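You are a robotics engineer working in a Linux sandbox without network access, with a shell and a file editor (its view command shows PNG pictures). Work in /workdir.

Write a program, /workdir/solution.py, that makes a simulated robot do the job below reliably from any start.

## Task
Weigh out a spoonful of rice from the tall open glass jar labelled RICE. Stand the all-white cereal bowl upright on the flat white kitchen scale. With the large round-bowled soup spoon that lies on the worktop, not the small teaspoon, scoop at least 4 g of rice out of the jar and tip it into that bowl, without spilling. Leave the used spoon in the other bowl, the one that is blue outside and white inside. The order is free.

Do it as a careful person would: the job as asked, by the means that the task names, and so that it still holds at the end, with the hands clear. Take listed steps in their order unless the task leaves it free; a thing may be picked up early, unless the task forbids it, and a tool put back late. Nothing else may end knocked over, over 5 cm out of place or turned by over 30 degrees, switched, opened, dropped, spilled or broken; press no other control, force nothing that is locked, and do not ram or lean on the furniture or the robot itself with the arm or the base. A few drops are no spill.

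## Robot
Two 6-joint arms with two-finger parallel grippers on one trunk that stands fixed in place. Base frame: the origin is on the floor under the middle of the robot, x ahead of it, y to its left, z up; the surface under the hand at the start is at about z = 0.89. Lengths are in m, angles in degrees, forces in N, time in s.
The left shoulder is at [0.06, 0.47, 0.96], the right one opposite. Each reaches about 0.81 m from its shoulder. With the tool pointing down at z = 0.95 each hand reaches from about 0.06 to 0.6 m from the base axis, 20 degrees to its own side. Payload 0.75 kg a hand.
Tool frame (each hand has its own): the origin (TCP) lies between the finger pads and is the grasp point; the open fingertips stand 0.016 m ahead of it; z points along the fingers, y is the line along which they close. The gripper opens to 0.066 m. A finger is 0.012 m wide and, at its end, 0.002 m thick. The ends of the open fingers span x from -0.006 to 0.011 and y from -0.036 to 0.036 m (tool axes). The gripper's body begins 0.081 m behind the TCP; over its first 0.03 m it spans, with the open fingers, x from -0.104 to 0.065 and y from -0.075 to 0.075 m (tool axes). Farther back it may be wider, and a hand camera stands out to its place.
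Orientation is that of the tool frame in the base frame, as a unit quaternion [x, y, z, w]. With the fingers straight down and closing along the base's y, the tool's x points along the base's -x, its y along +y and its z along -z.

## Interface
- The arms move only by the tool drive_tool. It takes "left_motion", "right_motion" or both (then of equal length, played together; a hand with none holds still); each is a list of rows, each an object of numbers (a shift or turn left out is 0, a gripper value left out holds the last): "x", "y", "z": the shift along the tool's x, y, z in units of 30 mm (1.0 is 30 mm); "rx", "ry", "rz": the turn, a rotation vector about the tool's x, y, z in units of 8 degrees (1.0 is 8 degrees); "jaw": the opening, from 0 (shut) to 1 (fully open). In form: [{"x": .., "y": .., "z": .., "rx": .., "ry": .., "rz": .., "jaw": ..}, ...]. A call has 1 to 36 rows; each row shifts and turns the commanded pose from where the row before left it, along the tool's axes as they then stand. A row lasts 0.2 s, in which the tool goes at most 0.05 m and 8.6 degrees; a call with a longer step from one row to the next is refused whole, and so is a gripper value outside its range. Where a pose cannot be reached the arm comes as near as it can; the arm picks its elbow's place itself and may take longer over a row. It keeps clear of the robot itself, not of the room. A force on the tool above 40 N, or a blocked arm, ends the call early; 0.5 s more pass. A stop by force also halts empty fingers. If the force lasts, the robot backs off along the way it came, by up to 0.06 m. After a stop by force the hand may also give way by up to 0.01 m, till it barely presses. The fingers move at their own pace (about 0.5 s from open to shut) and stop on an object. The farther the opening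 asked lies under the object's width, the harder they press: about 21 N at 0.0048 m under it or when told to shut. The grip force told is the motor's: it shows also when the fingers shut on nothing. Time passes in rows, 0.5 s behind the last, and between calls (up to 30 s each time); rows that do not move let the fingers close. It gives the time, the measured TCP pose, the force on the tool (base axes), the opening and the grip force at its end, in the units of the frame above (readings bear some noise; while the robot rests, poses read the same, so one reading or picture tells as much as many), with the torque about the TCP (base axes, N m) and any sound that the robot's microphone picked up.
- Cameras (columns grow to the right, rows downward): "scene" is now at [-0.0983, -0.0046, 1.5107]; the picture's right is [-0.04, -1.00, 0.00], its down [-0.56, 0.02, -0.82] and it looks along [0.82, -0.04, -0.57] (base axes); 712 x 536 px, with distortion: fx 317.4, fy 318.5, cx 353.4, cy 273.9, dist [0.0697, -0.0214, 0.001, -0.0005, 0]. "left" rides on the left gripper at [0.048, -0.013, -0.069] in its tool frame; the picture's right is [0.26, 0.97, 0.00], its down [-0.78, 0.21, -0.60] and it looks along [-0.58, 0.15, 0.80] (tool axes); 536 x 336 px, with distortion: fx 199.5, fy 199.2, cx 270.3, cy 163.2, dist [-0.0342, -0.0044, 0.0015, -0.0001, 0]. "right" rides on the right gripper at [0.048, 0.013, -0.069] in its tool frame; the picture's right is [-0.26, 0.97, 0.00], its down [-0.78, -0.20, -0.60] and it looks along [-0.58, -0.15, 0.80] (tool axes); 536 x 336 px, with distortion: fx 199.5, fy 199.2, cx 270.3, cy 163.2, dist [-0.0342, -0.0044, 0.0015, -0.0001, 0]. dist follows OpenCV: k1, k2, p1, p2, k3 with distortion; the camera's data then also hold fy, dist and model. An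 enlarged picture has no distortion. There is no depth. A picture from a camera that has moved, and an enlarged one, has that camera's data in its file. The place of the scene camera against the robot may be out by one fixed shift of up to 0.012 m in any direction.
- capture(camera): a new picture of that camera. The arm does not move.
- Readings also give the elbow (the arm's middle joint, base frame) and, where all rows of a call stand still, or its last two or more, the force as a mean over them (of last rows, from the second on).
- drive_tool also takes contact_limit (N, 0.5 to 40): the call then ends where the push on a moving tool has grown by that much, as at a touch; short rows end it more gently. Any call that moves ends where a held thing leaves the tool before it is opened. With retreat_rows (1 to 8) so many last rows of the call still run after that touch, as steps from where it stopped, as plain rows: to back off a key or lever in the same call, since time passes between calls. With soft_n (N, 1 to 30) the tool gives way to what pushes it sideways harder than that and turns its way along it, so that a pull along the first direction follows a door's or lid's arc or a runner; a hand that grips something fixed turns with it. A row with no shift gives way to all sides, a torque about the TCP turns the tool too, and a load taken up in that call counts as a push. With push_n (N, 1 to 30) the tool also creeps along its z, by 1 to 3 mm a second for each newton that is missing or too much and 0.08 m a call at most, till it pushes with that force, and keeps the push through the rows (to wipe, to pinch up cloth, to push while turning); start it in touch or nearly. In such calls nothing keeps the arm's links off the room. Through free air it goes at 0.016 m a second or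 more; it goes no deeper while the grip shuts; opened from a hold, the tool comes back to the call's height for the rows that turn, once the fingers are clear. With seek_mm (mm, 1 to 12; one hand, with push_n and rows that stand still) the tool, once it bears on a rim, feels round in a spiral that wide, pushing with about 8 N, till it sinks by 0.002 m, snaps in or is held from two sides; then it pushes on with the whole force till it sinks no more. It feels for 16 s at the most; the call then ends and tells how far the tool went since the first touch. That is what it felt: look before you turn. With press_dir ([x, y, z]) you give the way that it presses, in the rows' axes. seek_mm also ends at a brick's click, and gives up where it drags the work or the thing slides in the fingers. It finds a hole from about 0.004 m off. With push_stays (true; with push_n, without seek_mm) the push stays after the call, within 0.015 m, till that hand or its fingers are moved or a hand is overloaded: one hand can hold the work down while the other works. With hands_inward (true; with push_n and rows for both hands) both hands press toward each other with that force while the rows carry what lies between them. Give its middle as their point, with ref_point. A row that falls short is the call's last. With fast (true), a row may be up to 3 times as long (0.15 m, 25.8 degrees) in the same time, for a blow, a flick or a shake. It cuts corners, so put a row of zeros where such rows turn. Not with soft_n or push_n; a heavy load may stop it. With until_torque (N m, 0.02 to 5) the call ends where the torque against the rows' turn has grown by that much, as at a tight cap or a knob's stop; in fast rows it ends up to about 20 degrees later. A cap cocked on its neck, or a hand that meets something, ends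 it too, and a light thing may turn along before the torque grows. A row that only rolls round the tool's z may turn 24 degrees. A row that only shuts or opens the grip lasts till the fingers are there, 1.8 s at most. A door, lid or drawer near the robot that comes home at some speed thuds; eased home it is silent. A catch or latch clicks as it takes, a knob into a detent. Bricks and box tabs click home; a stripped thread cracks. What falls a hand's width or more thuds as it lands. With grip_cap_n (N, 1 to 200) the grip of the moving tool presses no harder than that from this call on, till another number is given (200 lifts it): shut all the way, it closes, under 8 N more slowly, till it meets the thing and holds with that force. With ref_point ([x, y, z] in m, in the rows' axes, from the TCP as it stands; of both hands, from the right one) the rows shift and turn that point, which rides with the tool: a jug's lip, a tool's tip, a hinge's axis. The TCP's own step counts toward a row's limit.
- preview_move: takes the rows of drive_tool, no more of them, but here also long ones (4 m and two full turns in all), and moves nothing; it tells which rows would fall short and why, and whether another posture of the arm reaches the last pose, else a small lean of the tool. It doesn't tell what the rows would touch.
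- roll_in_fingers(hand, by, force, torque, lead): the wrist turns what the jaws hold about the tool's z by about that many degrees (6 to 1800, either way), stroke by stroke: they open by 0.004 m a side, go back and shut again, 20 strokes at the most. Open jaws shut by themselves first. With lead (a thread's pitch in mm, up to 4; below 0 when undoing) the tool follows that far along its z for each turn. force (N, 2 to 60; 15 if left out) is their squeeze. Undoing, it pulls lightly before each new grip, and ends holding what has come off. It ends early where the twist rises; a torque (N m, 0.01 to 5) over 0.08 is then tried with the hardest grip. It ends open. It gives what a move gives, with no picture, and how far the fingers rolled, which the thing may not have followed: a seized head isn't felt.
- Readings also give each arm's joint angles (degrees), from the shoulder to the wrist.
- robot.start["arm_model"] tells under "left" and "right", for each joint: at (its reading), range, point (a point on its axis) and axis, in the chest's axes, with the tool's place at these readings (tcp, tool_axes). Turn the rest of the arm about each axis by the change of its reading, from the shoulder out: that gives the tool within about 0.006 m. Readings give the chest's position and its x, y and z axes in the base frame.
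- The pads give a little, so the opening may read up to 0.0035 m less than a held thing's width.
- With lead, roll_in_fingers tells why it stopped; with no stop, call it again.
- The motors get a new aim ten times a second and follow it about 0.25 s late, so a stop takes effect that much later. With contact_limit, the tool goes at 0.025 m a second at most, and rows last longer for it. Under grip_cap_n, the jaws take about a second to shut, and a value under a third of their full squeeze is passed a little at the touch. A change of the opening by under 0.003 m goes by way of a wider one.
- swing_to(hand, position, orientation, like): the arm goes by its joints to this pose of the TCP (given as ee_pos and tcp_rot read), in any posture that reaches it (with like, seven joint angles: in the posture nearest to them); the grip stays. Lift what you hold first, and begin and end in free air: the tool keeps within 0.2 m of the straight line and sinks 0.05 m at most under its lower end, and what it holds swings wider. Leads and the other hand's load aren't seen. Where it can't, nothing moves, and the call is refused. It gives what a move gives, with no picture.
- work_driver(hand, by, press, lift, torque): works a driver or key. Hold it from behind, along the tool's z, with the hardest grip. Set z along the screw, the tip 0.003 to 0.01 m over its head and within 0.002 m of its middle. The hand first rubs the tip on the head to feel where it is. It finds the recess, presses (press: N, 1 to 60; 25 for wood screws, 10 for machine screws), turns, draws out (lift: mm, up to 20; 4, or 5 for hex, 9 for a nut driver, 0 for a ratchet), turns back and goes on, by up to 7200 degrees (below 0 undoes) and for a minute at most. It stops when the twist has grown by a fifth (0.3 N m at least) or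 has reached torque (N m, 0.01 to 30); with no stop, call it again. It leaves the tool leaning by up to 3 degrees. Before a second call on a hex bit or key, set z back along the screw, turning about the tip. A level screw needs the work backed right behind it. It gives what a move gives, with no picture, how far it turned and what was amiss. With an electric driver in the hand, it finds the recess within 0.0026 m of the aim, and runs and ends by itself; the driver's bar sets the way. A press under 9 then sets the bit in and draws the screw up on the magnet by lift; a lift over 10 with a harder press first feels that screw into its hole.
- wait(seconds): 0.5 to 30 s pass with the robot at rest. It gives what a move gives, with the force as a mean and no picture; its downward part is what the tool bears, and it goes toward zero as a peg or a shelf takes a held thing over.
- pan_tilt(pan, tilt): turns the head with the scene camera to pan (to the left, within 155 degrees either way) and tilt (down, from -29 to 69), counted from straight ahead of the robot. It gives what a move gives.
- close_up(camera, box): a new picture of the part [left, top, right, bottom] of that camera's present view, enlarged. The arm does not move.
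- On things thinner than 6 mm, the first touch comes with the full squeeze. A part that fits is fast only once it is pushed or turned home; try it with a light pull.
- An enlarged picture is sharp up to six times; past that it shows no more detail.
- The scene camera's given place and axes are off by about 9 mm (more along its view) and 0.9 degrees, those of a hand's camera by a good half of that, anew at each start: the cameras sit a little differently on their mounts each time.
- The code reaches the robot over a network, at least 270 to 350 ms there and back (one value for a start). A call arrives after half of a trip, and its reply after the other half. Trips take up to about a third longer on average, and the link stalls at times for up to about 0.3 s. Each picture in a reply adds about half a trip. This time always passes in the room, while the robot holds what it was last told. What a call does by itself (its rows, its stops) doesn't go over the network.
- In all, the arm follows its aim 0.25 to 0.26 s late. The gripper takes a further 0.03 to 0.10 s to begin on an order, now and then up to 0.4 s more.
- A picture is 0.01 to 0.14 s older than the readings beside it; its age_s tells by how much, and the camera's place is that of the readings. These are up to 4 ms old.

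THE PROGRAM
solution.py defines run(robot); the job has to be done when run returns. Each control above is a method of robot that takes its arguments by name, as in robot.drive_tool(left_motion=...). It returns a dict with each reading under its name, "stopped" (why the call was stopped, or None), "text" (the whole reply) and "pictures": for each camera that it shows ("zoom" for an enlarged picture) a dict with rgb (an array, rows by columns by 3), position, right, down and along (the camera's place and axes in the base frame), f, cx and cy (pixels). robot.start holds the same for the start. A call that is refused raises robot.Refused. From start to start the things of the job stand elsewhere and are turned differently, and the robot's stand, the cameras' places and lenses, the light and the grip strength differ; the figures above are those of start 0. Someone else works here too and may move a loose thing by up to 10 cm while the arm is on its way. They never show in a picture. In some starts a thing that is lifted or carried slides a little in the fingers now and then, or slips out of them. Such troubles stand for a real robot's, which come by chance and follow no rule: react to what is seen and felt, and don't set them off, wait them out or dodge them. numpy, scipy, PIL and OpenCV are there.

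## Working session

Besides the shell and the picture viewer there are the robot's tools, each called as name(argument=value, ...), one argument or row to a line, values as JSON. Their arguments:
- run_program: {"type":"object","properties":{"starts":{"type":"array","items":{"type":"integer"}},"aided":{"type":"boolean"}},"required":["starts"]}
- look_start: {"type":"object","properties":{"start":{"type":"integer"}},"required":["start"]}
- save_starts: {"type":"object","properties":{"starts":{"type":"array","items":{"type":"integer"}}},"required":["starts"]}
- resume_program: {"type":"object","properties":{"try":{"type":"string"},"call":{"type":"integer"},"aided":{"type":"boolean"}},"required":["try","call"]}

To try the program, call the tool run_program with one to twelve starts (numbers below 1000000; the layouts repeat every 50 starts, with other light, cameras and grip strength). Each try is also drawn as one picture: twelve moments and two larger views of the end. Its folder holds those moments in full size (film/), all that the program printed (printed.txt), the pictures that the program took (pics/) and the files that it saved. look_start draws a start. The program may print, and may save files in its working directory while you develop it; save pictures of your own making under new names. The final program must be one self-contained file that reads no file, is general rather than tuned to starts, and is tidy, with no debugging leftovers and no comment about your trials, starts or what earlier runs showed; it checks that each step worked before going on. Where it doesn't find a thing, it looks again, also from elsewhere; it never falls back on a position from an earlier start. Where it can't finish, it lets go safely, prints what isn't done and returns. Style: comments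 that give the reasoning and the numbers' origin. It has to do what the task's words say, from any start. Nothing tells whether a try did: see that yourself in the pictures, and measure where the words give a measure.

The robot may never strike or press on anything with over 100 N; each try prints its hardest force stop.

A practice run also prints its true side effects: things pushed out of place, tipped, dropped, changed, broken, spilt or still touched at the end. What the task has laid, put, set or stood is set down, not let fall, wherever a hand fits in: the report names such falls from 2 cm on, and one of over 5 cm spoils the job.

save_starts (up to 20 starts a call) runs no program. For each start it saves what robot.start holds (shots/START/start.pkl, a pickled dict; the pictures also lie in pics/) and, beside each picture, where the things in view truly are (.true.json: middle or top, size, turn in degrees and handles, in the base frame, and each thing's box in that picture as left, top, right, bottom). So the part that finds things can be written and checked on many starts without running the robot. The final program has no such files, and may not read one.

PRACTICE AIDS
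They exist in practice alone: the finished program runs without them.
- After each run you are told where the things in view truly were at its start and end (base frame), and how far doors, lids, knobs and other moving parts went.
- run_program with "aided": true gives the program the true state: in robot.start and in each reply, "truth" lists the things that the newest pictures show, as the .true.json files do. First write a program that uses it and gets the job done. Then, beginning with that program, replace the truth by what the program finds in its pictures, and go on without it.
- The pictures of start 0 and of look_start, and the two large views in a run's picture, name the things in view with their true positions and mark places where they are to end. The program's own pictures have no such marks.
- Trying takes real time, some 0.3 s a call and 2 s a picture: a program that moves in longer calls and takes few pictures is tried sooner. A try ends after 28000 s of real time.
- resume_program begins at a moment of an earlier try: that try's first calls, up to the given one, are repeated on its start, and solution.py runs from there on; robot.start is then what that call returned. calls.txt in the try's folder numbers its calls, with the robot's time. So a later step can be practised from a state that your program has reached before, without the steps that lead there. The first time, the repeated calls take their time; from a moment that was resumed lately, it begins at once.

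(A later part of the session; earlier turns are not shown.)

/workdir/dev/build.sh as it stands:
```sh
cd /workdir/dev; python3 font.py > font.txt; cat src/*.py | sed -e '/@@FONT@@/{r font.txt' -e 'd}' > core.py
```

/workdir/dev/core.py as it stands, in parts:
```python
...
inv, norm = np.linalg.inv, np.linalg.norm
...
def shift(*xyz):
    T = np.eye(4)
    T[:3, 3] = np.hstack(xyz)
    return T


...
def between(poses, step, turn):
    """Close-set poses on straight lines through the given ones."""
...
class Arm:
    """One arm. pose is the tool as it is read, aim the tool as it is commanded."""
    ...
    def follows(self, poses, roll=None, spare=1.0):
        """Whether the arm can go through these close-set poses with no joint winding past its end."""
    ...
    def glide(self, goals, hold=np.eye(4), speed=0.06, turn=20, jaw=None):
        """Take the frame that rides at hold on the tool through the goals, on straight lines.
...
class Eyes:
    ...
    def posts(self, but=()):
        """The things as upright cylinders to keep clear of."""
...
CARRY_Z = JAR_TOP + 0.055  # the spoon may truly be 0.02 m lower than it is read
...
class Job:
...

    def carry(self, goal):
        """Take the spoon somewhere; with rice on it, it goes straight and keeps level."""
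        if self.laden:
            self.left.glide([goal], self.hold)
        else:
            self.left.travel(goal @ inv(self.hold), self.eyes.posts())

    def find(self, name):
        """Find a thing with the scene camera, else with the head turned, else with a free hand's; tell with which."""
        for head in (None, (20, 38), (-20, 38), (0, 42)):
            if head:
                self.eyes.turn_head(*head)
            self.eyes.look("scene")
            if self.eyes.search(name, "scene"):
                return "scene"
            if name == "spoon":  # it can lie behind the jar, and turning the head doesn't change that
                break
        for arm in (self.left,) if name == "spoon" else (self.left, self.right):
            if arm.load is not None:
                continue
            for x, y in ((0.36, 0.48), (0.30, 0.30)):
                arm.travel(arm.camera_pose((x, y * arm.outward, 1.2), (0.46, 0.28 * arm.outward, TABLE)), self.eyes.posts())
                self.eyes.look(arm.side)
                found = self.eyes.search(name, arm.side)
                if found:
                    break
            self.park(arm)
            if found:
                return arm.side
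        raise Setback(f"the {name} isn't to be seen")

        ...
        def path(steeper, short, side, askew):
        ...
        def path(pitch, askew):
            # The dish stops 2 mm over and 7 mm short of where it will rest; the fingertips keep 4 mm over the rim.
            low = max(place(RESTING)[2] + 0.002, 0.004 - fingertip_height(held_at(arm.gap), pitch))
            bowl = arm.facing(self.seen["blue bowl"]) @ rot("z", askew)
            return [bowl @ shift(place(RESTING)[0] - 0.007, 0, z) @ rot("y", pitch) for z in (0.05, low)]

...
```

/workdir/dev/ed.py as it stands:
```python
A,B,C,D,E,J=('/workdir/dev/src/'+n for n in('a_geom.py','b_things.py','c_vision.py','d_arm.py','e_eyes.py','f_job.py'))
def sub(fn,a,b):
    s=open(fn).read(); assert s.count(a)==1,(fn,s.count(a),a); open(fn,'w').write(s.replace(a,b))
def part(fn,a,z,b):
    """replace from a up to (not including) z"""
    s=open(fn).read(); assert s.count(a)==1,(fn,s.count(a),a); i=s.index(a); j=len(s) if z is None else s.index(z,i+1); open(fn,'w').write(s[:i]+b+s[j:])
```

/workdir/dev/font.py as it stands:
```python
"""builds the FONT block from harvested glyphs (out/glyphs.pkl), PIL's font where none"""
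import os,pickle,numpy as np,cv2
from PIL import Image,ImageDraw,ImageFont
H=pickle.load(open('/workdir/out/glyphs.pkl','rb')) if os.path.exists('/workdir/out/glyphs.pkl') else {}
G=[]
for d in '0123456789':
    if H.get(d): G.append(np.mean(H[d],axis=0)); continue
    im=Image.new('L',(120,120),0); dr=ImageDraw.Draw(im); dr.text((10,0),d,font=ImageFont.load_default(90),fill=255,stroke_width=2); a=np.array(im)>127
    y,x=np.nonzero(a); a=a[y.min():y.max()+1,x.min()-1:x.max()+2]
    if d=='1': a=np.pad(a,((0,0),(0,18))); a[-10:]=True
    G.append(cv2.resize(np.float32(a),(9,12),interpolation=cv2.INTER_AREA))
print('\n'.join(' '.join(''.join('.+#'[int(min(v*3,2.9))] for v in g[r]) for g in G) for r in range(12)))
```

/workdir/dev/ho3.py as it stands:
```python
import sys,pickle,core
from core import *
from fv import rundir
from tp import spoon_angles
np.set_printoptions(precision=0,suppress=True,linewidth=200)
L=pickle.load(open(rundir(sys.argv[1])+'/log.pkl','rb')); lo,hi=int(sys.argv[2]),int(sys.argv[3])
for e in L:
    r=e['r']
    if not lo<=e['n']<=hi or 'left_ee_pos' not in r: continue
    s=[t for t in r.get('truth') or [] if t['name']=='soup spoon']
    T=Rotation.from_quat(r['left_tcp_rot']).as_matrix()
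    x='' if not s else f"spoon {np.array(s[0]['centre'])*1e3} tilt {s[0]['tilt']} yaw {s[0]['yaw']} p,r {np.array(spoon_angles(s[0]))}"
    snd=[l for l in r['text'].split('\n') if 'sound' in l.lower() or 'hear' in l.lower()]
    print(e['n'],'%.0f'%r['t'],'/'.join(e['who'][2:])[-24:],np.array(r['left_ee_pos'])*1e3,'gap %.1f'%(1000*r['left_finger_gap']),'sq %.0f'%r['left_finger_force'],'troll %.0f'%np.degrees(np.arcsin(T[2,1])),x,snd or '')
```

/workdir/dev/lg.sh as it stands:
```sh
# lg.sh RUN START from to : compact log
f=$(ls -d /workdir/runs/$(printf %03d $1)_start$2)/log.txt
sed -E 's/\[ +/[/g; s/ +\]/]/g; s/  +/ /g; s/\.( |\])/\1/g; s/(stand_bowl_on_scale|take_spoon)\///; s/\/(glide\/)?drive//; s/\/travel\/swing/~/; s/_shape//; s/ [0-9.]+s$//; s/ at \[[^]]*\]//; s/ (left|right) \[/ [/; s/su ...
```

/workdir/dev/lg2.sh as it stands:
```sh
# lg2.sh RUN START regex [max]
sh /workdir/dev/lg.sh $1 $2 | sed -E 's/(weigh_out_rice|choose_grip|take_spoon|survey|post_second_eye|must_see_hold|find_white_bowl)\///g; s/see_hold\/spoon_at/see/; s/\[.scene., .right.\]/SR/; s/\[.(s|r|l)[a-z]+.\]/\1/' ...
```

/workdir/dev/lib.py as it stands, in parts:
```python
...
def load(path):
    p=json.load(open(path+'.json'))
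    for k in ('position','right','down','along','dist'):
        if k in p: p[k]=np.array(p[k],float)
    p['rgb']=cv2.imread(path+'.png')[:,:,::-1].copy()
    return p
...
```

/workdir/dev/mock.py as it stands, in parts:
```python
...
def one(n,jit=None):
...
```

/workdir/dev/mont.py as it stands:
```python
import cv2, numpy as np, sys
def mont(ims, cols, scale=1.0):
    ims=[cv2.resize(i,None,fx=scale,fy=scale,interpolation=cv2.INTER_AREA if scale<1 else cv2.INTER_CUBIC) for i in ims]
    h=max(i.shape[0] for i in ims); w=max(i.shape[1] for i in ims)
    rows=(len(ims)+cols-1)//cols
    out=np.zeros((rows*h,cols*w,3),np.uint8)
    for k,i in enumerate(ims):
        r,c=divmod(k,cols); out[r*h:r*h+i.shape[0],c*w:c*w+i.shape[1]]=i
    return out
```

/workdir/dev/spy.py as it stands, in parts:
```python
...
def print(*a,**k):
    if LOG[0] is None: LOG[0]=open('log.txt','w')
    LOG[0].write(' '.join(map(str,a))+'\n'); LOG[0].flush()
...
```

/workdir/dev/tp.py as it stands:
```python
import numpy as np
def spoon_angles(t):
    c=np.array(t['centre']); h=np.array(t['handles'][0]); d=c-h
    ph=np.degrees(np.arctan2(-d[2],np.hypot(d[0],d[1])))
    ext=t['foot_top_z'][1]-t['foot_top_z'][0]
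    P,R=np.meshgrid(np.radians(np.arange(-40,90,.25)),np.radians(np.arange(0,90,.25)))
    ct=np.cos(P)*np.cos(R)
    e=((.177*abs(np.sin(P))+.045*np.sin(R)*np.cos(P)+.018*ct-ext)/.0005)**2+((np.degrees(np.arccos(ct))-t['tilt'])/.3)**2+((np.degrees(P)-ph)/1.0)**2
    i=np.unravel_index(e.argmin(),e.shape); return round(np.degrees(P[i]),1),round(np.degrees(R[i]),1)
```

```bash
cd /workdir/dev; python3 ho3.py 046_start414 87 92; python3 ho3.py 046_start414 161 165; echo; sh lg2.sh 46 409 '^ \[|>>' 1000 | grep -E 'scoop/carry' | cut -c1-40; python3 ho3.py 046_start409 72 82;  python3 ho3.py 046_start400 82 92
```

```text
87 125 ip/close_on_handle/drive [350. 313. 912.] gap 16.4 sq 0 troll -0 spoon [359. 311. 899.] tilt 0 yaw -39.0 p,r [0. 0.] 
88 127 andle/grip/set_jaw/drive [350. 312. 912.] gap 7.2 sq 26 troll 0 spoon [359. 310. 899.] tilt 0 yaw -39.0 p,r [-0.  0.] 
89 130 take_spoon/glide/drive [340. 314. 965.] gap 7.2 sq 26 troll -0 spoon [354. 304. 962.] tilt 3 yaw -41.0 p,r [-2.  2.] 
90 131 scoop/carry/travel/swing [ 321.  321. 1064.] gap 0.1 sq 18 troll 6 spoon [282. 369. 901.] tilt 5 yaw -12.0 p,r [-2.  5.] 
91 133 carry/travel/swing/check [ 321.  322. 1064.] gap 0.1 sq 18 troll 6 spoon [276. 369. 894.] tilt 8 yaw -8.0 p,r [-4.  7.] 
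92 134 set_jaw/drive [ 321.  321. 1066.] gap 40.0 sq 0 troll 6 spoon [276. 369. 894.] tilt 8 yaw -8.0 p,r [-4.  7.] 
161 239 ip/close_on_handle/drive [330. 388. 915.] gap 17.0 sq 0 troll -1 spoon [331. 366. 899.] tilt 0 yaw -80.0 p,r [0. 0.] 
162 241 andle/grip/set_jaw/drive [330. 387. 915.] gap 7.6 sq 26 troll -1 spoon [331. 366. 900.] tilt 1 yaw -80.0 p,r [-0.  1.] 
163 244 take_spoon/glide/drive [334. 388. 971.] gap 0.1 sq 20 troll 1 spoon [334. 370. 899.] tilt 0 yaw -83.0 p,r [0. 0.] 
164 246 _spoon/glide/drive/check [334. 388. 971.] gap 0.1 sq 20 troll 1 spoon [334. 370. 899.] tilt 0 yaw -83.0 p,r [0. 0.] 
165 247 set_jaw/drive [335. 388. 971.] gap 39.8 sq 0 troll 1 spoon [334. 370. 899.] tilt 0 yaw -83.0 p,r [0. 0.] 

 [66] t=105 scoop/carry~ [392 386 1015] 
 [67] t=108 scoop/carry~ [308 253 1232] 
 [68] t=109 scoop/carry~ [359 205 1114] 
 [177] t=276 scoop/carry~ [386 374 1015]
 [178] t=278 scoop/carry~ [307 252 1233]
 [179] t=280 scoop/carry~ [359 204 1115]
 [240] t=376 scoop/carry~ [387 373 1017]
 [241] t=378 scoop/carry~ [309 251 1234]
 [242] t=380 scoop/carry~ [362 203 1116]
72 114 _spoon_back/travel/swing [ 390.  385. 1028.] gap 7.7 sq 30 troll 5 spoon [ 411.  365. 1022.] tilt 25 yaw -36.0 p,r [-8. 24.] 
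73 116 _spoon_back/travel/swing [397. 386. 978.] gap 7.7 sq 30 troll 0 spoon [417. 367. 967.] tilt 19 yaw -35.0 p,r [-0. 19.] 
74 118 t_spoon_back/glide/drive [396. 385. 929.] gap 7.7 sq 30 troll -0 spoon [414. 365. 918.] tilt 18 yaw -35.0 p,r [-0. 18.] 
75 121 on_down/press_down/drive [396. 386. 925.] gap 7.7 sq 30 troll -0 spoon [414. 365. 914.] tilt 18 yaw -35.0 p,r [-0. 18.] 
76 124 on_down/press_down/drive [396. 386. 921.] gap 7.7 sq 30 troll -0 spoon [414. 366. 909.] tilt 18 yaw -35.0 p,r [-1. 18.] 
77 126 on_down/press_down/drive [396. 386. 916.] gap 7.7 sq 30 troll -0 spoon [414. 366. 905.] tilt 18 yaw -35.0 p,r [-1. 18.] 
78 129 on_down/press_down/drive [397. 386. 912.] gap 7.7 sq 30 troll -0 spoon [415. 365. 900.] tilt 18 yaw -35.0 p,r [-1. 18.] 
79 132 on_down/press_down/drive [397. 386. 912.] gap 7.7 sq 30 troll -0 spoon [415. 365. 900.] tilt 18 yaw -35.0 p,r [-1. 18.] 
80 134 wn/release/set_jaw/drive [400. 392. 913.] gap 38.5 sq 0 troll 0 spoon [415. 365. 899.] tilt 17 yaw -35.0 p,r [-1. 17.] 
81 136 n/lift/reach/glide/drive [396. 386. 957.] gap 40.0 sq 0 troll -0 spoon [415. 365. 899.] tilt 17 yaw -35.0 p,r [-1. 17.] 
82 138 set_jaw/drive [396. 386. 958.] gap 40.0 sq 0 troll -0 spoon [415. 365. 899.] tilt 17 yaw -35.0 p,r [-1. 17.] 
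82 129 on/close_on_handle/drive [459. 213. 910.] gap 39.3 sq 0 troll 1 spoon [488. 225. 899.] tilt 13 yaw -4.0 p,r [-1. 13.] 
83 131 andle/grip/set_jaw/drive [460. 218. 910.] gap 6.7 sq 28 troll 1 spoon [489. 233. 900.] tilt 15 yaw -7.0 p,r [-0. 15.] 
84 133 ip/release/set_jaw/drive [458. 214. 910.] gap 26.7 sq 0 troll 0 spoon [489. 228. 899.] tilt 17 yaw -7.0 p,r [-1. 17.] 
85 134 p/lift/reach/glide/drive [457. 213. 916.] gap 26.7 sq 0 troll 0 spoon [489. 228. 899.] tilt 17 yaw -7.0 p,r [-1. 17.] 
86 135 p/lift/reach/glide/drive [459. 213. 924.] gap 26.7 sq 0 troll 1 spoon [489. 228. 899.] tilt 17 yaw -7.0 p,r [-1. 17.] 
87 136 t_grip/reach/glide/drive [447. 219. 918.] gap 26.7 sq 0 troll -0 spoon [489. 228. 899.] tilt 17 yaw -7.0 p,r [-1. 17.] 
88 139 _handle/press_down/drive [449. 217. 910.] gap 27.3 sq 1 troll -1 spoon [489. 228. 899.] tilt 17 yaw -7.0 p,r [-1. 17.] 
89 142 _handle/press_down/drive [448. 217. 910.] gap 26.9 sq 0 troll -1 spoon [489. 228. 899.] tilt 17 yaw -7.0 p,r [-1. 17.] 
90 143 ip/close_on_handle/drive [447. 218. 910.] gap 26.4 sq 0 troll 0 spoon [489. 228. 899.] tilt 17 yaw -7.0 p,r [-1. 17.] 
91 145 andle/grip/set_jaw/drive [446. 219. 910.] gap 1.8 sq 28 troll -1 spoon [489. 231. 906.] tilt 89 yaw -13.0 p,r [-6. 89.] 
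92 147 set_jaw/drive [445. 215. 910.] gap 39.4 sq 0 troll -1 spoon [485. 212. 899.] tilt 17 yaw -21.0 p,r [-1. 17.] 
```

```bash
cd /workdir/dev; cp -r src src_v46; cat > e1.py <<'E'
from ed import *
part(J,"    def carry(self, goal):","    def find(self, name)",'''    def carry(self, goal):
        """Take the spoon above the jar's height and straight to a goal, which keeps it level and over the worktop.

        An empty spoon is swung instead where the goal is lower, or the wrist would have to turn over.
        """
        arm, now = self.left, self.left.pose @ self.hold
        way = [shift(0, 0, max(CARRY_Z - now[2, 3], 0)) @ now, goal]
        tools = [T @ inv(self.hold) for T in between([now] + way, 0.02, 10)]
        if self.laden:
            arm.glide(way, self.hold)
        elif goal[2, 3] > CARRY_Z - 0.001 and arm.joints[4] > 0 and arm.follows(tools, arm.joints[3]):
            arm.glide(way, self.hold, speed=0.1, turn=30)
        else:
            arm.travel(tools[-1], self.eyes.posts())

''')
sub(J,"    def find(self, name):\n        \"\"\"Find a thing with the scene camera, else with the head turned, else with a free hand's; tell with which.\"\"\"","    def find(self, name):\n        \"\"\"Find a thing with the scene camera, turned if need be, else with a free hand's; tell with which.\"\"\"")
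E
python3 e1.py; sh build.sh; cat > m5.py <<'E'
import mock,core,traceback
tr=core.Arm.travel
def travel(a,*k):
    w=[f.name for f in traceback.extract_stack()]
    if 'carry' in w and 'lay_spoon_in_blue_bowl' not in w: print('SWUNG',w[-3],end=' ')
    return tr(a,*k)
core.Arm.travel=travel
for n in range(50): mock.one(n)
E
python3 m5.py > m_a.txt; grep -c ' ok ' m_a.txt; grep SWUNG m_a.txt | cut -c1-60; sed -E 's/.*minc/minc/' m_a.txt | awk '{print $2,$4,$6}' | sort -k2 -n -r | head -4
```

```text
50
SWUNG scoop 24 ok pinches 2 [('lean', 40, 1), 'tilt 1', 53, 
SWUNG scoop 35 ok pinches 2 [('lean', 46, 1), 'tilt 1', 53, 
SWUNG scoop 40 ok pinches 2 [('lean', 46, 1), 'tilt 0', 53, 
SWUNG scoop 48 ok pinches 2 [('lean', 34, 1), 'tilt 1', 53, 
0.048 13 45
0.047 13 44
0.036 12 48
0.055 11 51
```

run_program(
  starts=[416,417,419,420,421,422,424,425,427,428,429,430],
  aided=true,
)

```text
start 416: the program ran to its end; ended at 269 s after 156 calls; force stops 0; side effects: none; picture: runs/047_start416/film.png
truly, at the start (base frame, m): cereal bowl middle [0.463, -0.241, 0.921], turned -68.0 degrees; kitchen scale pan top [0.378, -0.02, 0.908], turned -90.0 degrees; soup spoon middle [0.445, 0.351, 0.899], turned -174.0 degrees; rice jar middle [0.347, 0.174, 0.969], turned 86.0 degrees; cereal bowl middle [0.574, 0.212, 0.921], turned -115.0 degrees; kitchen scale tare button middle [0.274, -0.075, 0.909], slid to -0.0 (shut 0.0, open 0.002); kitchen scale middle [0.36, -0.02, 0.899], turned -90.0 degrees
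truly, at the end (base frame, m): cereal bowl middle [0.375, -0.019, 0.939], turned -43.0 degrees; kitchen scale pan top [0.378, -0.02, 0.908], turned -90.0 degrees; soup spoon middle [0.527, 0.234, 0.945], turned -24.0 degrees; rice jar middle [0.347, 0.174, 0.969], turned 86.0 degrees; cereal bowl middle [0.574, 0.212, 0.921], turned -115.0 degrees; over-door hook middle [0.277, -0.778, 0.826], turned -90.0 degrees; mug middle [0.61, 0.602, 0.937], turned -90.0 degrees; teaspoon middle [0.52, 0.85, 0.897], turned -90.0 degrees
truly, parts that move: kitchen scale tare button slides from 0 (shut) to 2 (open) mm: -0 at the start, -0 to -0 on the way, -0 at the end; cutlery drawer slides from 0 (shut) to 420 (open) mm: 0 at the start, 0 to 0 on the way, 0 at the end; cloth drawer slides from 0 (shut) to 420 (open) mm: 0 at the start, 0 to 0 on the way, 0 at the end
Looking again: the white bowl isn't where it was seen.
grams 254
grams 262

start 417: the program ran to its end; ended at 199 s after 116 calls; force stops 0; side effects: none; picture: runs/047_start417/film.png
truly, at the start (base frame, m): cereal bowl middle [0.42, -0.208, 0.921], turned 37.0 degrees; kitchen scale pan top [0.378, -0.02, 0.908], turned -90.0 degrees; soup spoon middle [0.367, 0.361, 0.899], turned -19.0 degrees; rice jar middle [0.316, 0.176, 0.969], turned -57.0 degrees; cereal bowl middle [0.575, 0.231, 0.921], turned 107.0 degrees; kitchen scale tare button middle [0.274, -0.075, 0.909], slid to -0.0 (shut 0.0, open 0.002); kitchen scale middle [0.36, -0.02, 0.899], turned -90.0 degrees
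truly, at the end (base frame, m): cereal bowl middle [0.379, -0.01, 0.939], turned 59.0 degrees; kitchen scale pan top [0.378, -0.02, 0.908], turned -90.0 degrees; soup spoon middle [0.526, 0.238, 0.945], turned -10.0 degrees; rice jar middle [0.316, 0.176, 0.969], turned -57.0 degrees; cereal bowl middle [0.575, 0.231, 0.921], turned 107.0 degrees; mug middle [0.61, 0.602, 0.937], turned -90.0 degrees; teaspoon middle [0.52, 0.85, 0.897], turned -90.0 degrees
truly, parts that move: kitchen scale tare button slides from 0 (shut) to 2 (open) mm: -0 at the start, -0 to -0 on the way, -0 at the end; cutlery drawer slides from 0 (shut) to 420 (open) mm: 0 at the start, 0 to 0 on the way, 0 at the end; cloth drawer slides from 0 (shut) to 420 (open) mm: 0 at the start, 0 to 0 on the way, 0 at the end
grams 254
grams 260

start 419: the program ran to its end; ended at 236 s after 139 calls; force stops 0; side effects: none; picture: runs/047_start419/film.png
truly, at the start (base frame, m): cereal bowl middle [0.458, -0.325, 0.921], turned 65.0 degrees; kitchen scale pan top [0.378, -0.02, 0.908], turned -90.0 degrees; soup spoon middle [0.418, 0.372, 0.899], turned -58.0 degrees; rice jar middle [0.366, 0.156, 0.969], turned 102.0 degrees; cereal bowl middle [0.6, 0.2, 0.921], turned 147.0 degrees; kitchen scale tare button middle [0.274, -0.075, 0.909], slid to -0.0 (shut 0.0, open 0.002); kitchen scale middle [0.36, -0.02, 0.899], turned -90.0 degrees
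truly, at the end (base frame, m): cereal bowl middle [0.394, -0.019, 0.939], turned 101.0 degrees; soup spoon middle [0.556, 0.221, 0.944], turned -26.0 degrees; rice jar middle [0.366, 0.156, 0.969], turned 102.0 degrees; cereal bowl middle [0.6, 0.2, 0.921], turned 147.0 degrees; over-door hook middle [0.277, -0.778, 0.826], turned -90.0 degrees; mug middle [0.61, 0.602, 0.937], turned -90.0 degrees; tea towel loop middle [0.272, -0.778, 0.797], turned -90.0 degrees; teaspoon middle [0.52, 0.85, 0.897], turned -90.0 degrees
truly, parts that move: kitchen scale tare button slides from 0 (shut) to 2 (open) mm: -0 at the start, -0 to -0 on the way, -0 at the end; cutlery drawer slides from 0 (shut) to 420 (open) mm: 0 at the start, 0 to 0 on the way, 0 at the end; cloth drawer slides from 0 (shut) to 420 (open) mm: 0 at the start, 0 to 0 on the way, 0 at the end
Looking again: the white bowl isn't where it was seen.
grams 254
grams 264

start 420: the program ran to its end; ended at 220 s after 133 calls; force stops 0; side effects: none; picture: runs/047_start420/film.png
truly, at the start (base frame, m): cereal bowl middle [0.484, -0.355, 0.921], turned -4.0 degrees; kitchen scale pan top [0.378, -0.02, 0.908], turned -90.0 degrees; soup spoon middle [0.363, 0.337, 0.899], turned 7.0 degrees; rice jar middle [0.356, 0.177, 0.969], turned 38.0 degrees; cereal bowl middle [0.572, 0.221, 0.921], turned -61.0 degrees; kitchen scale tare button middle [0.274, -0.075, 0.909], slid to -0.0 (shut 0.0, open 0.002); kitchen scale middle [0.36, -0.02, 0.899], turned -90.0 degrees
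truly, at the end (base frame, m): cereal bowl middle [0.373, -0.013, 0.939], turned 29.0 degrees; kitchen scale pan top [0.378, -0.02, 0.908], turned -90.0 degrees; soup spoon middle [0.528, 0.241, 0.944], turned -25.0 degrees; rice jar middle [0.356, 0.177, 0.969], turned 38.0 degrees; cereal bowl middle [0.572, 0.221, 0.921], turned -61.0 degrees; over-door hook middle [0.277, -0.778, 0.826], turned -90.0 degrees; mug middle [0.61, 0.602, 0.937], turned -90.0 degrees; tea towel loop middle [0.272, -0.778, 0.797], turned -90.0 degrees; teaspoon middle [0.52, 0.85, 0.897], turned -90.0 degrees
truly, parts that move: kitchen scale tare button slides from 0 (shut) to 2 (open) mm: -0 at the start, -0 to -0 on the way, -0 at the end; cutlery drawer slides from 0 (shut) to 420 (open) mm: 0 at the start, 0 to 0 on the way, 0 at the end; cloth drawer slides from 0 (shut) to 420 (open) mm: 0 at the start, 0 to 0 on the way, 0 at the end
Looking again: the white bowl isn't where it was seen.
grams 254
grams 262

start 421: the program ran to its end; ended at 519 s after 316 calls; force stops 0; side effects: none; picture: runs/047_start421/film.png
truly, at the start (base frame, m): cereal bowl middle [0.452, -0.325, 0.921], turned 141.0 degrees; kitchen scale pan top [0.428, -0.02, 0.908], turned -90.0 degrees; soup spoon middle [0.432, 0.321, 0.899], turned 75.0 degrees; rice jar middle [0.348, 0.153, 0.969], turned -48.0 degrees; cereal bowl middle [0.56, 0.22, 0.921], turned -90.0 degrees; kitchen scale tare button middle [0.324, -0.075, 0.909], slid to -0.0 (shut 0.0, open 0.002); kitchen scale middle [0.41, -0.02, 0.899], turned -90.0 degrees
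truly, at the end (base frame, m): cereal bowl middle [0.436, -0.017, 0.939], turned 162.0 degrees; soup spoon middle [0.516, 0.247, 0.945], turned -32.0 degrees; rice jar middle [0.348, 0.153, 0.969], turned -48.0 degrees; cereal bowl middle [0.56, 0.22, 0.921], turned -90.0 degrees; over-door hook middle [0.327, -0.778, 0.826], turned -90.0 degrees; tea towel loop middle [0.322, -0.778, 0.797], turned -90.0 degrees
truly, parts that move: kitchen scale tare button slides from 0 (shut) to 2 (open) mm: -0 at the start, -0 to -0 on the way, -0 at the end; cutlery drawer slides from 0 (shut) to 420 (open) mm: 0 at the start, 0 to 0 on the way, 0 at the end; cloth drawer slides from 0 (shut) to 420 (open) mm: 0 at the start, 0 to 0 on the way, 0 at the end
grams 254
Looking again: the spoon is no longer where it was.
grams 254
Looking again: the left hand lost its hold.
grams 254
Looking again: the spoon lies askew in the fingers.
grams 254
grams 261

start 422: the program ran to its end; ended at 639 s after 490 calls; force stops 0; side effects: none; picture: runs/047_start422/film.png
truly, at the start (base frame, m): cereal bowl middle [0.368, -0.268, 0.921], turned 89.0 degrees; kitchen scale pan top [0.378, -0.02, 0.908], turned -90.0 degrees; soup spoon middle [0.397, 0.338, 0.899], turned -76.0 degrees; rice jar middle [0.335, 0.165, 0.969], turned -112.0 degrees; cereal bowl middle [0.562, 0.22, 0.921], turned 158.0 degrees; kitchen scale tare button middle [0.274, -0.075, 0.909], slid to -0.0 (shut 0.0, open 0.002); kitchen scale middle [0.36, -0.02, 0.899], turned -90.0 degrees
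truly, at the end (base frame, m): cereal bowl middle [0.384, -0.02, 0.939], turned 105.0 degrees; kitchen scale pan top [0.378, -0.02, 0.908], turned -90.0 degrees; soup spoon middle [0.299, 0.17, 1.048], turned -4.0 degrees; rice jar middle [0.335, 0.165, 0.969], turned -112.0 degrees; cereal bowl middle [0.562, 0.22, 0.921], turned 158.0 degrees; mug middle [0.61, 0.602, 0.937], turned -90.0 degrees
truly, parts that move: kitchen scale tare button slides from 0 (shut) to 2 (open) mm: -0 at the start, -0 to -0 on the way, -0 at the end; cutlery drawer slides from 0 (shut) to 420 (open) mm: 0 at the start, 0 to 0 on the way, 0 at the end; cloth drawer slides from 0 (shut) to 420 (open) mm: 0 at the start, 0 to 0 on the way, 0 at the end
grams 254
Looking again: the spoon is no longer where it was.
grams 254
Looking again: the left hand lost its hold.
grams 254
Looking again: the spoon isn't to be seen.
grams 254
Looking again: the spoon isn't to be seen.
grams 254
Looking again: the spoon isn't to be seen.
grams 254
Looking again: the spoon isn't to be seen.
grams 254
Looking again: the spoon isn't to be seen.
grams 254
Looking again: the spoon isn't to be seen.
grams 254
Looking again: the spoon isn't to be seen.
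grams 254
Looking again: the spoon isn't to be seen.
grams 254
Looking again: the spoon isn't to be seen.
grams 254
Looking again: there is no room to take the spoon.
grams 254
Looking again: the spoon isn't to be seen.
grams 254
Looking again: the spoon isn't to be seen.
Not done: only 0 g of rice are in the white bowl.
Not done: the spoon doesn't lie in the blue bowl.

start 424: the program ran to its end; ended at 224 s after 134 calls; force stops 0; side effects: none; picture: runs/047_start424/film.png
truly, at the start (base frame, m): cereal bowl middle [0.526, -0.425, 0.921], turned 145.0 degrees; kitchen scale pan top [0.428, -0.07, 0.908], turned -90.0 degrees; soup spoon middle [0.467, 0.317, 0.899], turned -150.0 degrees; rice jar middle [0.38, 0.132, 0.969], turned 132.0 degrees; cereal bowl middle [0.556, 0.147, 0.921], turned -62.0 degrees; kitchen scale tare button middle [0.324, -0.125, 0.909], slid to -0.0 (shut 0.0, open 0.002); kitchen scale middle [0.41, -0.07, 0.899], turned -90.0 degrees
truly, at the end (base frame, m): cereal bowl middle [0.439, -0.065, 0.939], turned 176.0 degrees; soup spoon middle [0.533, 0.19, 0.944], turned -61.0 degrees; rice jar middle [0.38, 0.132, 0.969], turned 132.0 degrees; cereal bowl middle [0.556, 0.147, 0.921], turned -62.0 degrees; over-door hook middle [0.327, -0.828, 0.826], turned -90.0 degrees
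truly, parts that move: kitchen scale tare button slides from 0 (shut) to 2 (open) mm: -0 at the start, -0 to -0 on the way, -0 at the end; cutlery drawer slides from 0 (shut) to 420 (open) mm: 0 at the start, 0 to 0 on the way, 0 at the end; cloth drawer slides from 0 (shut) to 420 (open) mm: 0 at the start, 0 to 0 on the way, 0 at the end
grams 254
grams 262

start 425: the program ran to its end; ended at 202 s after 121 calls; force stops 0; side effects: none; picture: runs/047_start425/film.png
truly, at the start (base frame, m): cereal bowl middle [0.561, -0.362, 0.921], turned -108.0 degrees; kitchen scale pan top [0.378, -0.02, 0.908], turned -90.0 degrees; soup spoon middle [0.412, 0.331, 0.899], turned -66.0 degrees; rice jar middle [0.346, 0.152, 0.969], turned 71.0 degrees; cereal bowl middle [0.577, 0.262, 0.921], turned 36.0 degrees; kitchen scale tare button middle [0.274, -0.075, 0.909], slid to -0.0 (shut 0.0, open 0.002); kitchen scale middle [0.36, -0.02, 0.899], turned -90.0 degrees
truly, at the end (base frame, m): cereal bowl middle [0.39, -0.021, 0.939], turned -67.0 degrees; soup spoon middle [0.53, 0.282, 0.945], turned -20.0 degrees; rice jar middle [0.346, 0.152, 0.969], turned 71.0 degrees; cereal bowl middle [0.577, 0.262, 0.921], turned 36.0 degrees; over-door hook middle [0.277, -0.778, 0.826], turned -90.0 degrees; mug middle [0.61, 0.602, 0.937], turned -90.0 degrees; tea towel loop middle [0.272, -0.778, 0.797], turned -90.0 degrees; teaspoon middle [0.52, 0.85, 0.897], turned -90.0 degrees
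truly, parts that move: kitchen scale tare button slides from 0 (shut) to 2 (open) mm: -0 at the start, -0 to -0 on the way, -0 at the end; small tongs arm turns from 0 (shut) to 3 (open) degrees: -0 at the start, -0 to -0 on the way, -0 at the end; cutlery drawer slides from 0 (shut) to 420 (open) mm: 0 at the start, 0 to 0 on the way, 0 at the end; cloth drawer slides from 0 (shut) to 420 (open) mm: 0 at the start, 0 to 0 on the way, 0 at the end
grams 254
grams 262

start 427: the program ran to its end; ended at 201 s after 114 calls; force stops 0; side effects: none; picture: runs/047_start427/film.png
truly, at the start (base frame, m): cereal bowl middle [0.391, -0.382, 0.921], turned -118.0 degrees; kitchen scale pan top [0.378, -0.02, 0.908], turned -90.0 degrees; soup spoon middle [0.343, 0.32, 0.899], turned -35.0 degrees; rice jar middle [0.345, 0.165, 0.969], turned 27.0 degrees; cereal bowl middle [0.582, 0.239, 0.921], turned 166.0 degrees; kitchen scale tare button middle [0.274, -0.075, 0.909], slid to -0.0 (shut 0.0, open 0.002); kitchen scale middle [0.36, -0.02, 0.899], turned -90.0 degrees
truly, at the end (base frame, m): cereal bowl middle [0.384, -0.02, 0.939], turned -76.0 degrees; kitchen scale pan top [0.378, -0.02, 0.908], turned -90.0 degrees; soup spoon middle [0.533, 0.257, 0.945], turned -19.0 degrees; rice jar middle [0.345, 0.165, 0.969], turned 27.0 degrees; cereal bowl middle [0.582, 0.239, 0.921], turned 166.0 degrees; over-door hook middle [0.277, -0.778, 0.826], turned -90.0 degrees; mug middle [0.61, 0.602, 0.937], turned -90.0 degrees; tea towel loop middle [0.272, -0.778, 0.797], turned -90.0 degrees; teaspoon middle [0.52, 0.85, 0.897], turned -90.0 degrees
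truly, parts that move: kitchen scale tare button slides from 0 (shut) to 2 (open) mm: -0 at the start, -0 to -0 on the way, -0 at the end; cutlery drawer slides from 0 (shut) to 420 (open) mm: 0 at the start, 0 to 0 on the way, 0 at the end
grams 254
grams 262

start 428: the program ran to its end; ended at 311 s after 190 calls; force stops 0; side effects: none; picture: runs/047_start428/film.png
truly, at the start (base frame, m): cereal bowl middle [0.417, -0.364, 0.921], turned -155.0 degrees; kitchen scale pan top [0.378, -0.02, 0.908], turned -90.0 degrees; soup spoon middle [0.419, 0.333, 0.899], turned 39.0 degrees; rice jar middle [0.354, 0.16, 0.969], turned -80.0 degrees; cereal bowl middle [0.606, 0.202, 0.921], turned -165.0 degrees; kitchen scale tare button middle [0.274, -0.075, 0.909], slid to -0.0 (shut 0.0, open 0.002); kitchen scale middle [0.36, -0.02, 0.899], turned -90.0 degrees
truly, at the end (base frame, m): cereal bowl middle [0.378, -0.02, 0.939], turned -133.0 degrees; kitchen scale pan top [0.378, -0.02, 0.908], turned -90.0 degrees; soup spoon middle [0.557, 0.226, 0.946], turned -31.0 degrees; rice jar middle [0.354, 0.16, 0.969], turned -80.0 degrees; cereal bowl middle [0.606, 0.202, 0.921], turned -165.0 degrees; over-door hook middle [0.277, -0.778, 0.826], turned -90.0 degrees; mug middle [0.61, 0.602, 0.937], turned -90.0 degrees; tea towel loop middle [0.272, -0.778, 0.797], turned -90.0 degrees; teaspoon middle [0.52, 0.85, 0.897], turned -90.0 degrees
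truly, parts that move: kitchen scale tare button slides from 0 (shut) to 2 (open) mm: -0 at the start, -0 to -0 on the way, -0 at the end; cutlery drawer slides from 0 (shut) to 420 (open) mm: 0 at the start, 0 to 0 on the way, 0 at the end; cloth drawer slides from 0 (shut) to 420 (open) mm: 0 at the start, 0 to 0 on the way, 0 at the end
grams 254
Looking again: the left hand lost its hold.
grams 254
grams 262

start 429: the program ran to its end; ended at 230 s after 139 calls; force stops 0; side effects: none; picture: runs/047_start429/film.png
truly, at the start (base frame, m): cereal bowl middle [0.409, -0.222, 0.921], turned 149.0 degrees; kitchen scale pan top [0.378, -0.02, 0.908], turned -90.0 degrees; soup spoon middle [0.394, 0.315, 0.899], turned -3.0 degrees; rice jar middle [0.388, 0.174, 0.969], turned 177.0 degrees; cereal bowl middle [0.605, 0.255, 0.921], turned 100.0 degrees; kitchen scale middle [0.36, -0.02, 0.899], turned -90.0 degrees; kitchen scale tare button middle [0.274, -0.075, 0.909], slid to -0.0 (shut 0.0, open 0.002)
truly, at the end (base frame, m): cereal bowl middle [0.385, -0.015, 0.939], turned 164.0 degrees; kitchen scale pan top [0.378, -0.02, 0.908], turned -90.0 degrees; soup spoon middle [0.562, 0.271, 0.944], turned -27.0 degrees; rice jar middle [0.388, 0.174, 0.969], turned 177.0 degrees; cereal bowl middle [0.607, 0.253, 0.921], turned 99.0 degrees; mug middle [0.61, 0.602, 0.937], turned -90.0 degrees; teaspoon middle [0.52, 0.85, 0.897], turned -90.0 degrees
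truly, parts that move: kitchen scale tare button slides from 0 (shut) to 2 (open) mm: -0 at the start, -0 to -0 on the way, -0 at the end; cutlery drawer slides from 0 (shut) to 420 (open) mm: 0 at the start, 0 to 0 on the way, 0 at the end; cloth drawer slides from 0 (shut) to 420 (open) mm: 0 at the start, 0 to 0 on the way, 0 at the end
Looking again: the white bowl is no longer where it was.
grams 254
grams 260

start 430: the program ran to its end; ended at 191 s after 113 calls; force stops 0; side effects: none; picture: runs/047_start430/film.png
truly, at the start (base frame, m): cereal bowl middle [0.508, -0.259, 0.921], turned -4.0 degrees; kitchen scale pan top [0.378, -0.07, 0.908], turned -90.0 degrees; soup spoon middle [0.413, 0.284, 0.899], turned -93.0 degrees; rice jar middle [0.392, 0.124, 0.969], turned -179.0 degrees; cereal bowl middle [0.561, 0.149, 0.921], turned 75.0 degrees; kitchen scale middle [0.36, -0.07, 0.899], turned -90.0 degrees; kitchen scale tare button middle [0.274, -0.125, 0.909], slid to -0.0 (shut 0.0, open 0.002)
truly, at the end (base frame, m): cereal bowl middle [0.377, -0.069, 0.939], turned 22.0 degrees; kitchen scale pan top [0.378, -0.07, 0.908], turned -90.0 degrees; soup spoon middle [0.53, 0.185, 0.944], turned -49.0 degrees; rice jar middle [0.392, 0.124, 0.969], turned -179.0 degrees; cereal bowl middle [0.561, 0.149, 0.921], turned 75.0 degrees; teaspoon middle [0.52, 0.8, 0.897], turned -90.0 degrees; mug middle [0.61, 0.552, 0.937], turned -90.0 degrees
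truly, parts that move: kitchen scale tare button slides from 0 (shut) to 2 (open) mm: -0 at the start, -0 to -0 on the way, -0 at the end; cutlery drawer slides from 0 (shut) to 420 (open) mm: 0 at the start, 0 to 0 on the way, 0 at the end; cloth drawer slides from 0 (shut) to 420 (open) mm: 0 at the start, 0 to 0 on the way, 0 at the end
grams 254
grams 263
```

```bash
cd /workdir/dev; cat > sl.py <<'E'
import sys,glob,pickle,os,numpy as np
from tp import spoon_angles
N=0
for d in sorted(glob.glob('/workdir/runs/'+sys.argv[1])):
    if not os.path.exists(d+'/log.pkl'): continue
    log=pickle.load(open(d+'/log.pkl','rb')); N+=1
    for h in ('left','right'):
        held=False
        for i,e in enumerate(log):
            r=e['r']
            if h+'_finger_gap' not in r: continue
            g,f=r[h+'_finger_gap'],r[h+'_finger_force']
            if held and g<.001:
                s=[t for x in log[i+1:i+14] for t in x['r'].get('truth',[]) if t['name']=='soup spoon']
                print(d[14:],h[0],e['n'],'/'.join(e['who'][2:-1])[-42:],'tcp z %.0f'%(r[h+'_ee_pos'][2]*1e3),s and (np.round(np.array(s[-1]['centre'])*1e3).astype(int).tolist(),s[-1].get('tilt')))
            held=f>5 and g>.001
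print(N)
E
python3 sl.py '0[234]*'; sh lg2.sh 47 422 '^ \[|>>' 1000 | grep -B3 -E 'lost its' | cut -c1-150
```

```text
026_start104 l 77 glide tcp z 952 ([478, 350, 899], 4)
038_start201 l 96 take_spoon/glide tcp z 978 ([525, 424, 899], 4)
038_start221 l 119 weigh_out_rice/scoop/carry/travel tcp z 1209 ([253, 263, 9], 17)
038_start242 l 81 on/turn_spoon/pinch_spoon/lift/reach/glide tcp z 929 ([375, 312, 899], 4)
046_start409 l 128 take_spoon/glide tcp z 965 ([411, 364, 899], 4)
046_start414 l 90 weigh_out_rice/scoop/carry/travel tcp z 1064 ([276, 369, 894], 8)
046_start414 l 163 take_spoon/glide tcp z 971 ([334, 370, 899], 0)
047_start422 l 115 weigh_out_rice/pour/carry/glide tcp z 1152 ([298, 171, 1050], 49)
047_start428 l 94 take_spoon/glide tcp z 965 ([410, 328, 899], 13)
94
 [111] t=165 scoop [274 231 1114] q[48 -36 124 1 44 10] F[8.7 -6.7 8.6] gap 7.6 
 [112] t=167 scoop [271 232 1149] q[49 -38 120 -1 46 12] F[4.2 -2.7 -8.2] gap 7.5 
 [115] t=171 pour/carry [275 213 1152] q[54 -34 118 -9 45 23] F[6.4 -10 6.8] gap 0.2 stopped in row 4 (left hand): the held thing left the tool; the c
>> Looking again: the left hand lost its hold.
```

View /workdir/runs/047_start422/film.png

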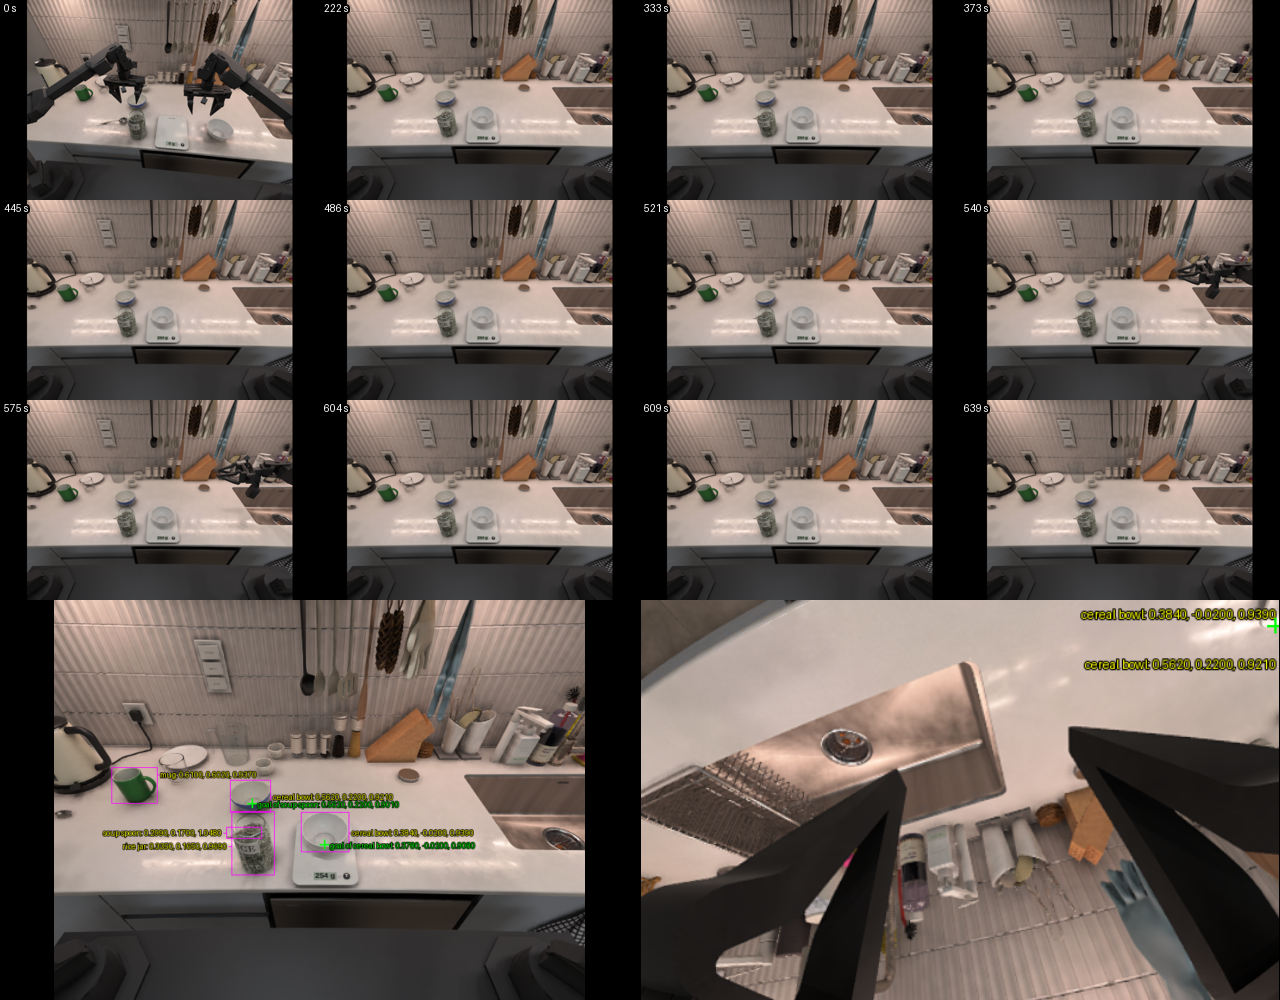

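```bash
cd /workdir/dev; python3 ho3.py 047_start422 88 117 | cut -c1-150; sh lg2.sh 47 422 '^F.*scoop.*spoon SR' 10; python3 fv.py 047_start422 "[$(sh lg2.sh 47 422 '^F.*scoop.*spoon SR' 10 | sed -n '1p;4p' | cut -d' ' -f1 | tr -d F | tr '\n' ',')]" 2 600 nocrop
```

```text
88 121 _spoon/reach/glide/drive [346. 426. 919.] gap 40.1 sq 0 troll -0 spoon [364. 400. 899.] tilt 17 yaw -77.0 p,r [-1. 17.] 
89 124 _handle/press_down/drive [346. 426. 904.] gap 40.4 sq 1 troll 0 spoon [364. 400. 899.] tilt 17 yaw -77.0 p,r [-1. 17.] 
90 127 _handle/press_down/drive [346. 426. 904.] gap 40.4 sq 1 troll 0 spoon [364. 400. 899.] tilt 17 yaw -77.0 p,r [-1. 17.] 
91 128 on/close_on_handle/drive [344. 425. 904.] gap 40.3 sq 0 troll -0 spoon [364. 400. 899.] tilt 17 yaw -77.0 p,r [-1. 17.] 
92 130 andle/grip/set_jaw/drive [344. 424. 904.] gap 7.9 sq 30 troll -1 spoon [360. 399. 900.] tilt 17 yaw -74.0 p,r [-1. 17.] 
93 132 ip/release/set_jaw/drive [344. 424. 904.] gap 40.0 sq 0 troll -1 spoon [360. 399. 899.] tilt 17 yaw -74.0 p,r [-1. 17.] 
96 135 quare_grip/set_jaw/drive [344. 424. 904.] gap 16.8 sq 0 troll -1 spoon [360. 399. 899.] tilt 17 yaw -74.0 p,r [-1. 17.] 
97 138 _handle/press_down/drive [346. 425. 904.] gap 17.2 sq 1 troll 0 spoon [360. 399. 899.] tilt 17 yaw -74.0 p,r [-1. 17.] 
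98 139 ip/close_on_handle/drive [343. 424. 904.] gap 17.0 sq 0 troll -1 spoon [360. 399. 899.] tilt 17 yaw -74.0 p,r [-1. 17.] 
99 141 andle/grip/set_jaw/drive [342. 424. 904.] gap 7.9 sq 30 troll -1 spoon [358. 398. 900.] tilt 16 yaw -74.0 p,r [-1. 16.] 
100 143 take_spoon/glide/drive [348. 430. 970.] gap 7.5 sq 30 troll 1 spoon [363. 403. 955.] tilt 21 yaw -75.0 p,r [12. 18.] 
101 147 /scoop/carry/glide/drive [ 280.  233. 1120.] gap 7.4 sq 30 troll 1 spoon [ 294.  215. 1092.] tilt 32 yaw -45.0 p,r [30. 13.] 
104 151 /scoop/reach/glide/drive [ 285.  216. 1147.] gap 7.4 sq 30 troll -5 spoon [ 293.  203. 1115.] tilt 44 yaw -41.0 p,r [40. 20.] 
107 154 /scoop/reach/glide/drive [ 289.  226. 1140.] gap 7.4 sq 30 troll -10 spoon [ 299.  207. 1112.] tilt 36 yaw -47.0 p,r [36.  2.] 
108 156 t_rice/scoop/glide/drive [ 298.  216. 1116.] gap 7.4 sq 31 troll -7 spoon [ 300.  205. 1082.] tilt 54 yaw -48.0 p,r [54.  4.] 
111 165 t_rice/scoop/glide/drive [ 274.  231. 1115.] gap 7.6 sq 30 troll -9 spoon [ 291.  212. 1089.] tilt 29 yaw -42.0 p,r [28. 10.] 
112 167 t_rice/scoop/glide/drive [ 272.  232. 1149.] gap 7.5 sq 30 troll -9 spoon [ 290.  212. 1125.] tilt 26 yaw -41.0 p,r [25.  9.] 
115 171 e/pour/carry/glide/drive [ 275.  214. 1152.] gap 0.2 sq 24 troll -9 spoon [ 298.  171. 1051.] tilt 53 yaw -2.0 p,r [46. 31.] 
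116 172 /carry/glide/drive/check [ 275.  214. 1152.] gap 0.2 sq 23 troll -9 spoon [ 297.  171. 1050.] tilt 50 yaw -3.0 p,r [45. 25.] 
117 175 survey/park/travel/swing [ 275.  215. 1151.] gap 0.2 sq 23 troll -9 spoon [ 297.  171. 1050.] tilt 50 yaw -3.0 p,r [45. 25.] 
F48 scoop/see held_spoon SR 0.66 moved [-7.2 3.3 -34] err [-0.8 -1.8 4.9] rot [-1.3 -8.3 -5.6]
F50 scoop/see held_spoon SR 0.81 moved [-0.6 3 -4.5] err [2.8 0.3 0.9] rot [-2.3 -1.1 0.3]
F52 scoop/see held_spoon SR 0.80 moved [-0.7 -0.4 -0.2] err [1.8 0 0.2] rot [3.7 -1.5 -0.6]
F54 scoop/see_laden_dish/spoon_at laden_spoon SR 0.72 moved [1.9 6 -18] err [2 -1.2 -0.6] rot [9 -4.9 -8.9]
F55 scoop/see_laden_dish/spoon_at laden_spoon SR 0.84 moved [8 0.6 12] err [1 1.4 -0] rot [12 2.3 2.9]
```

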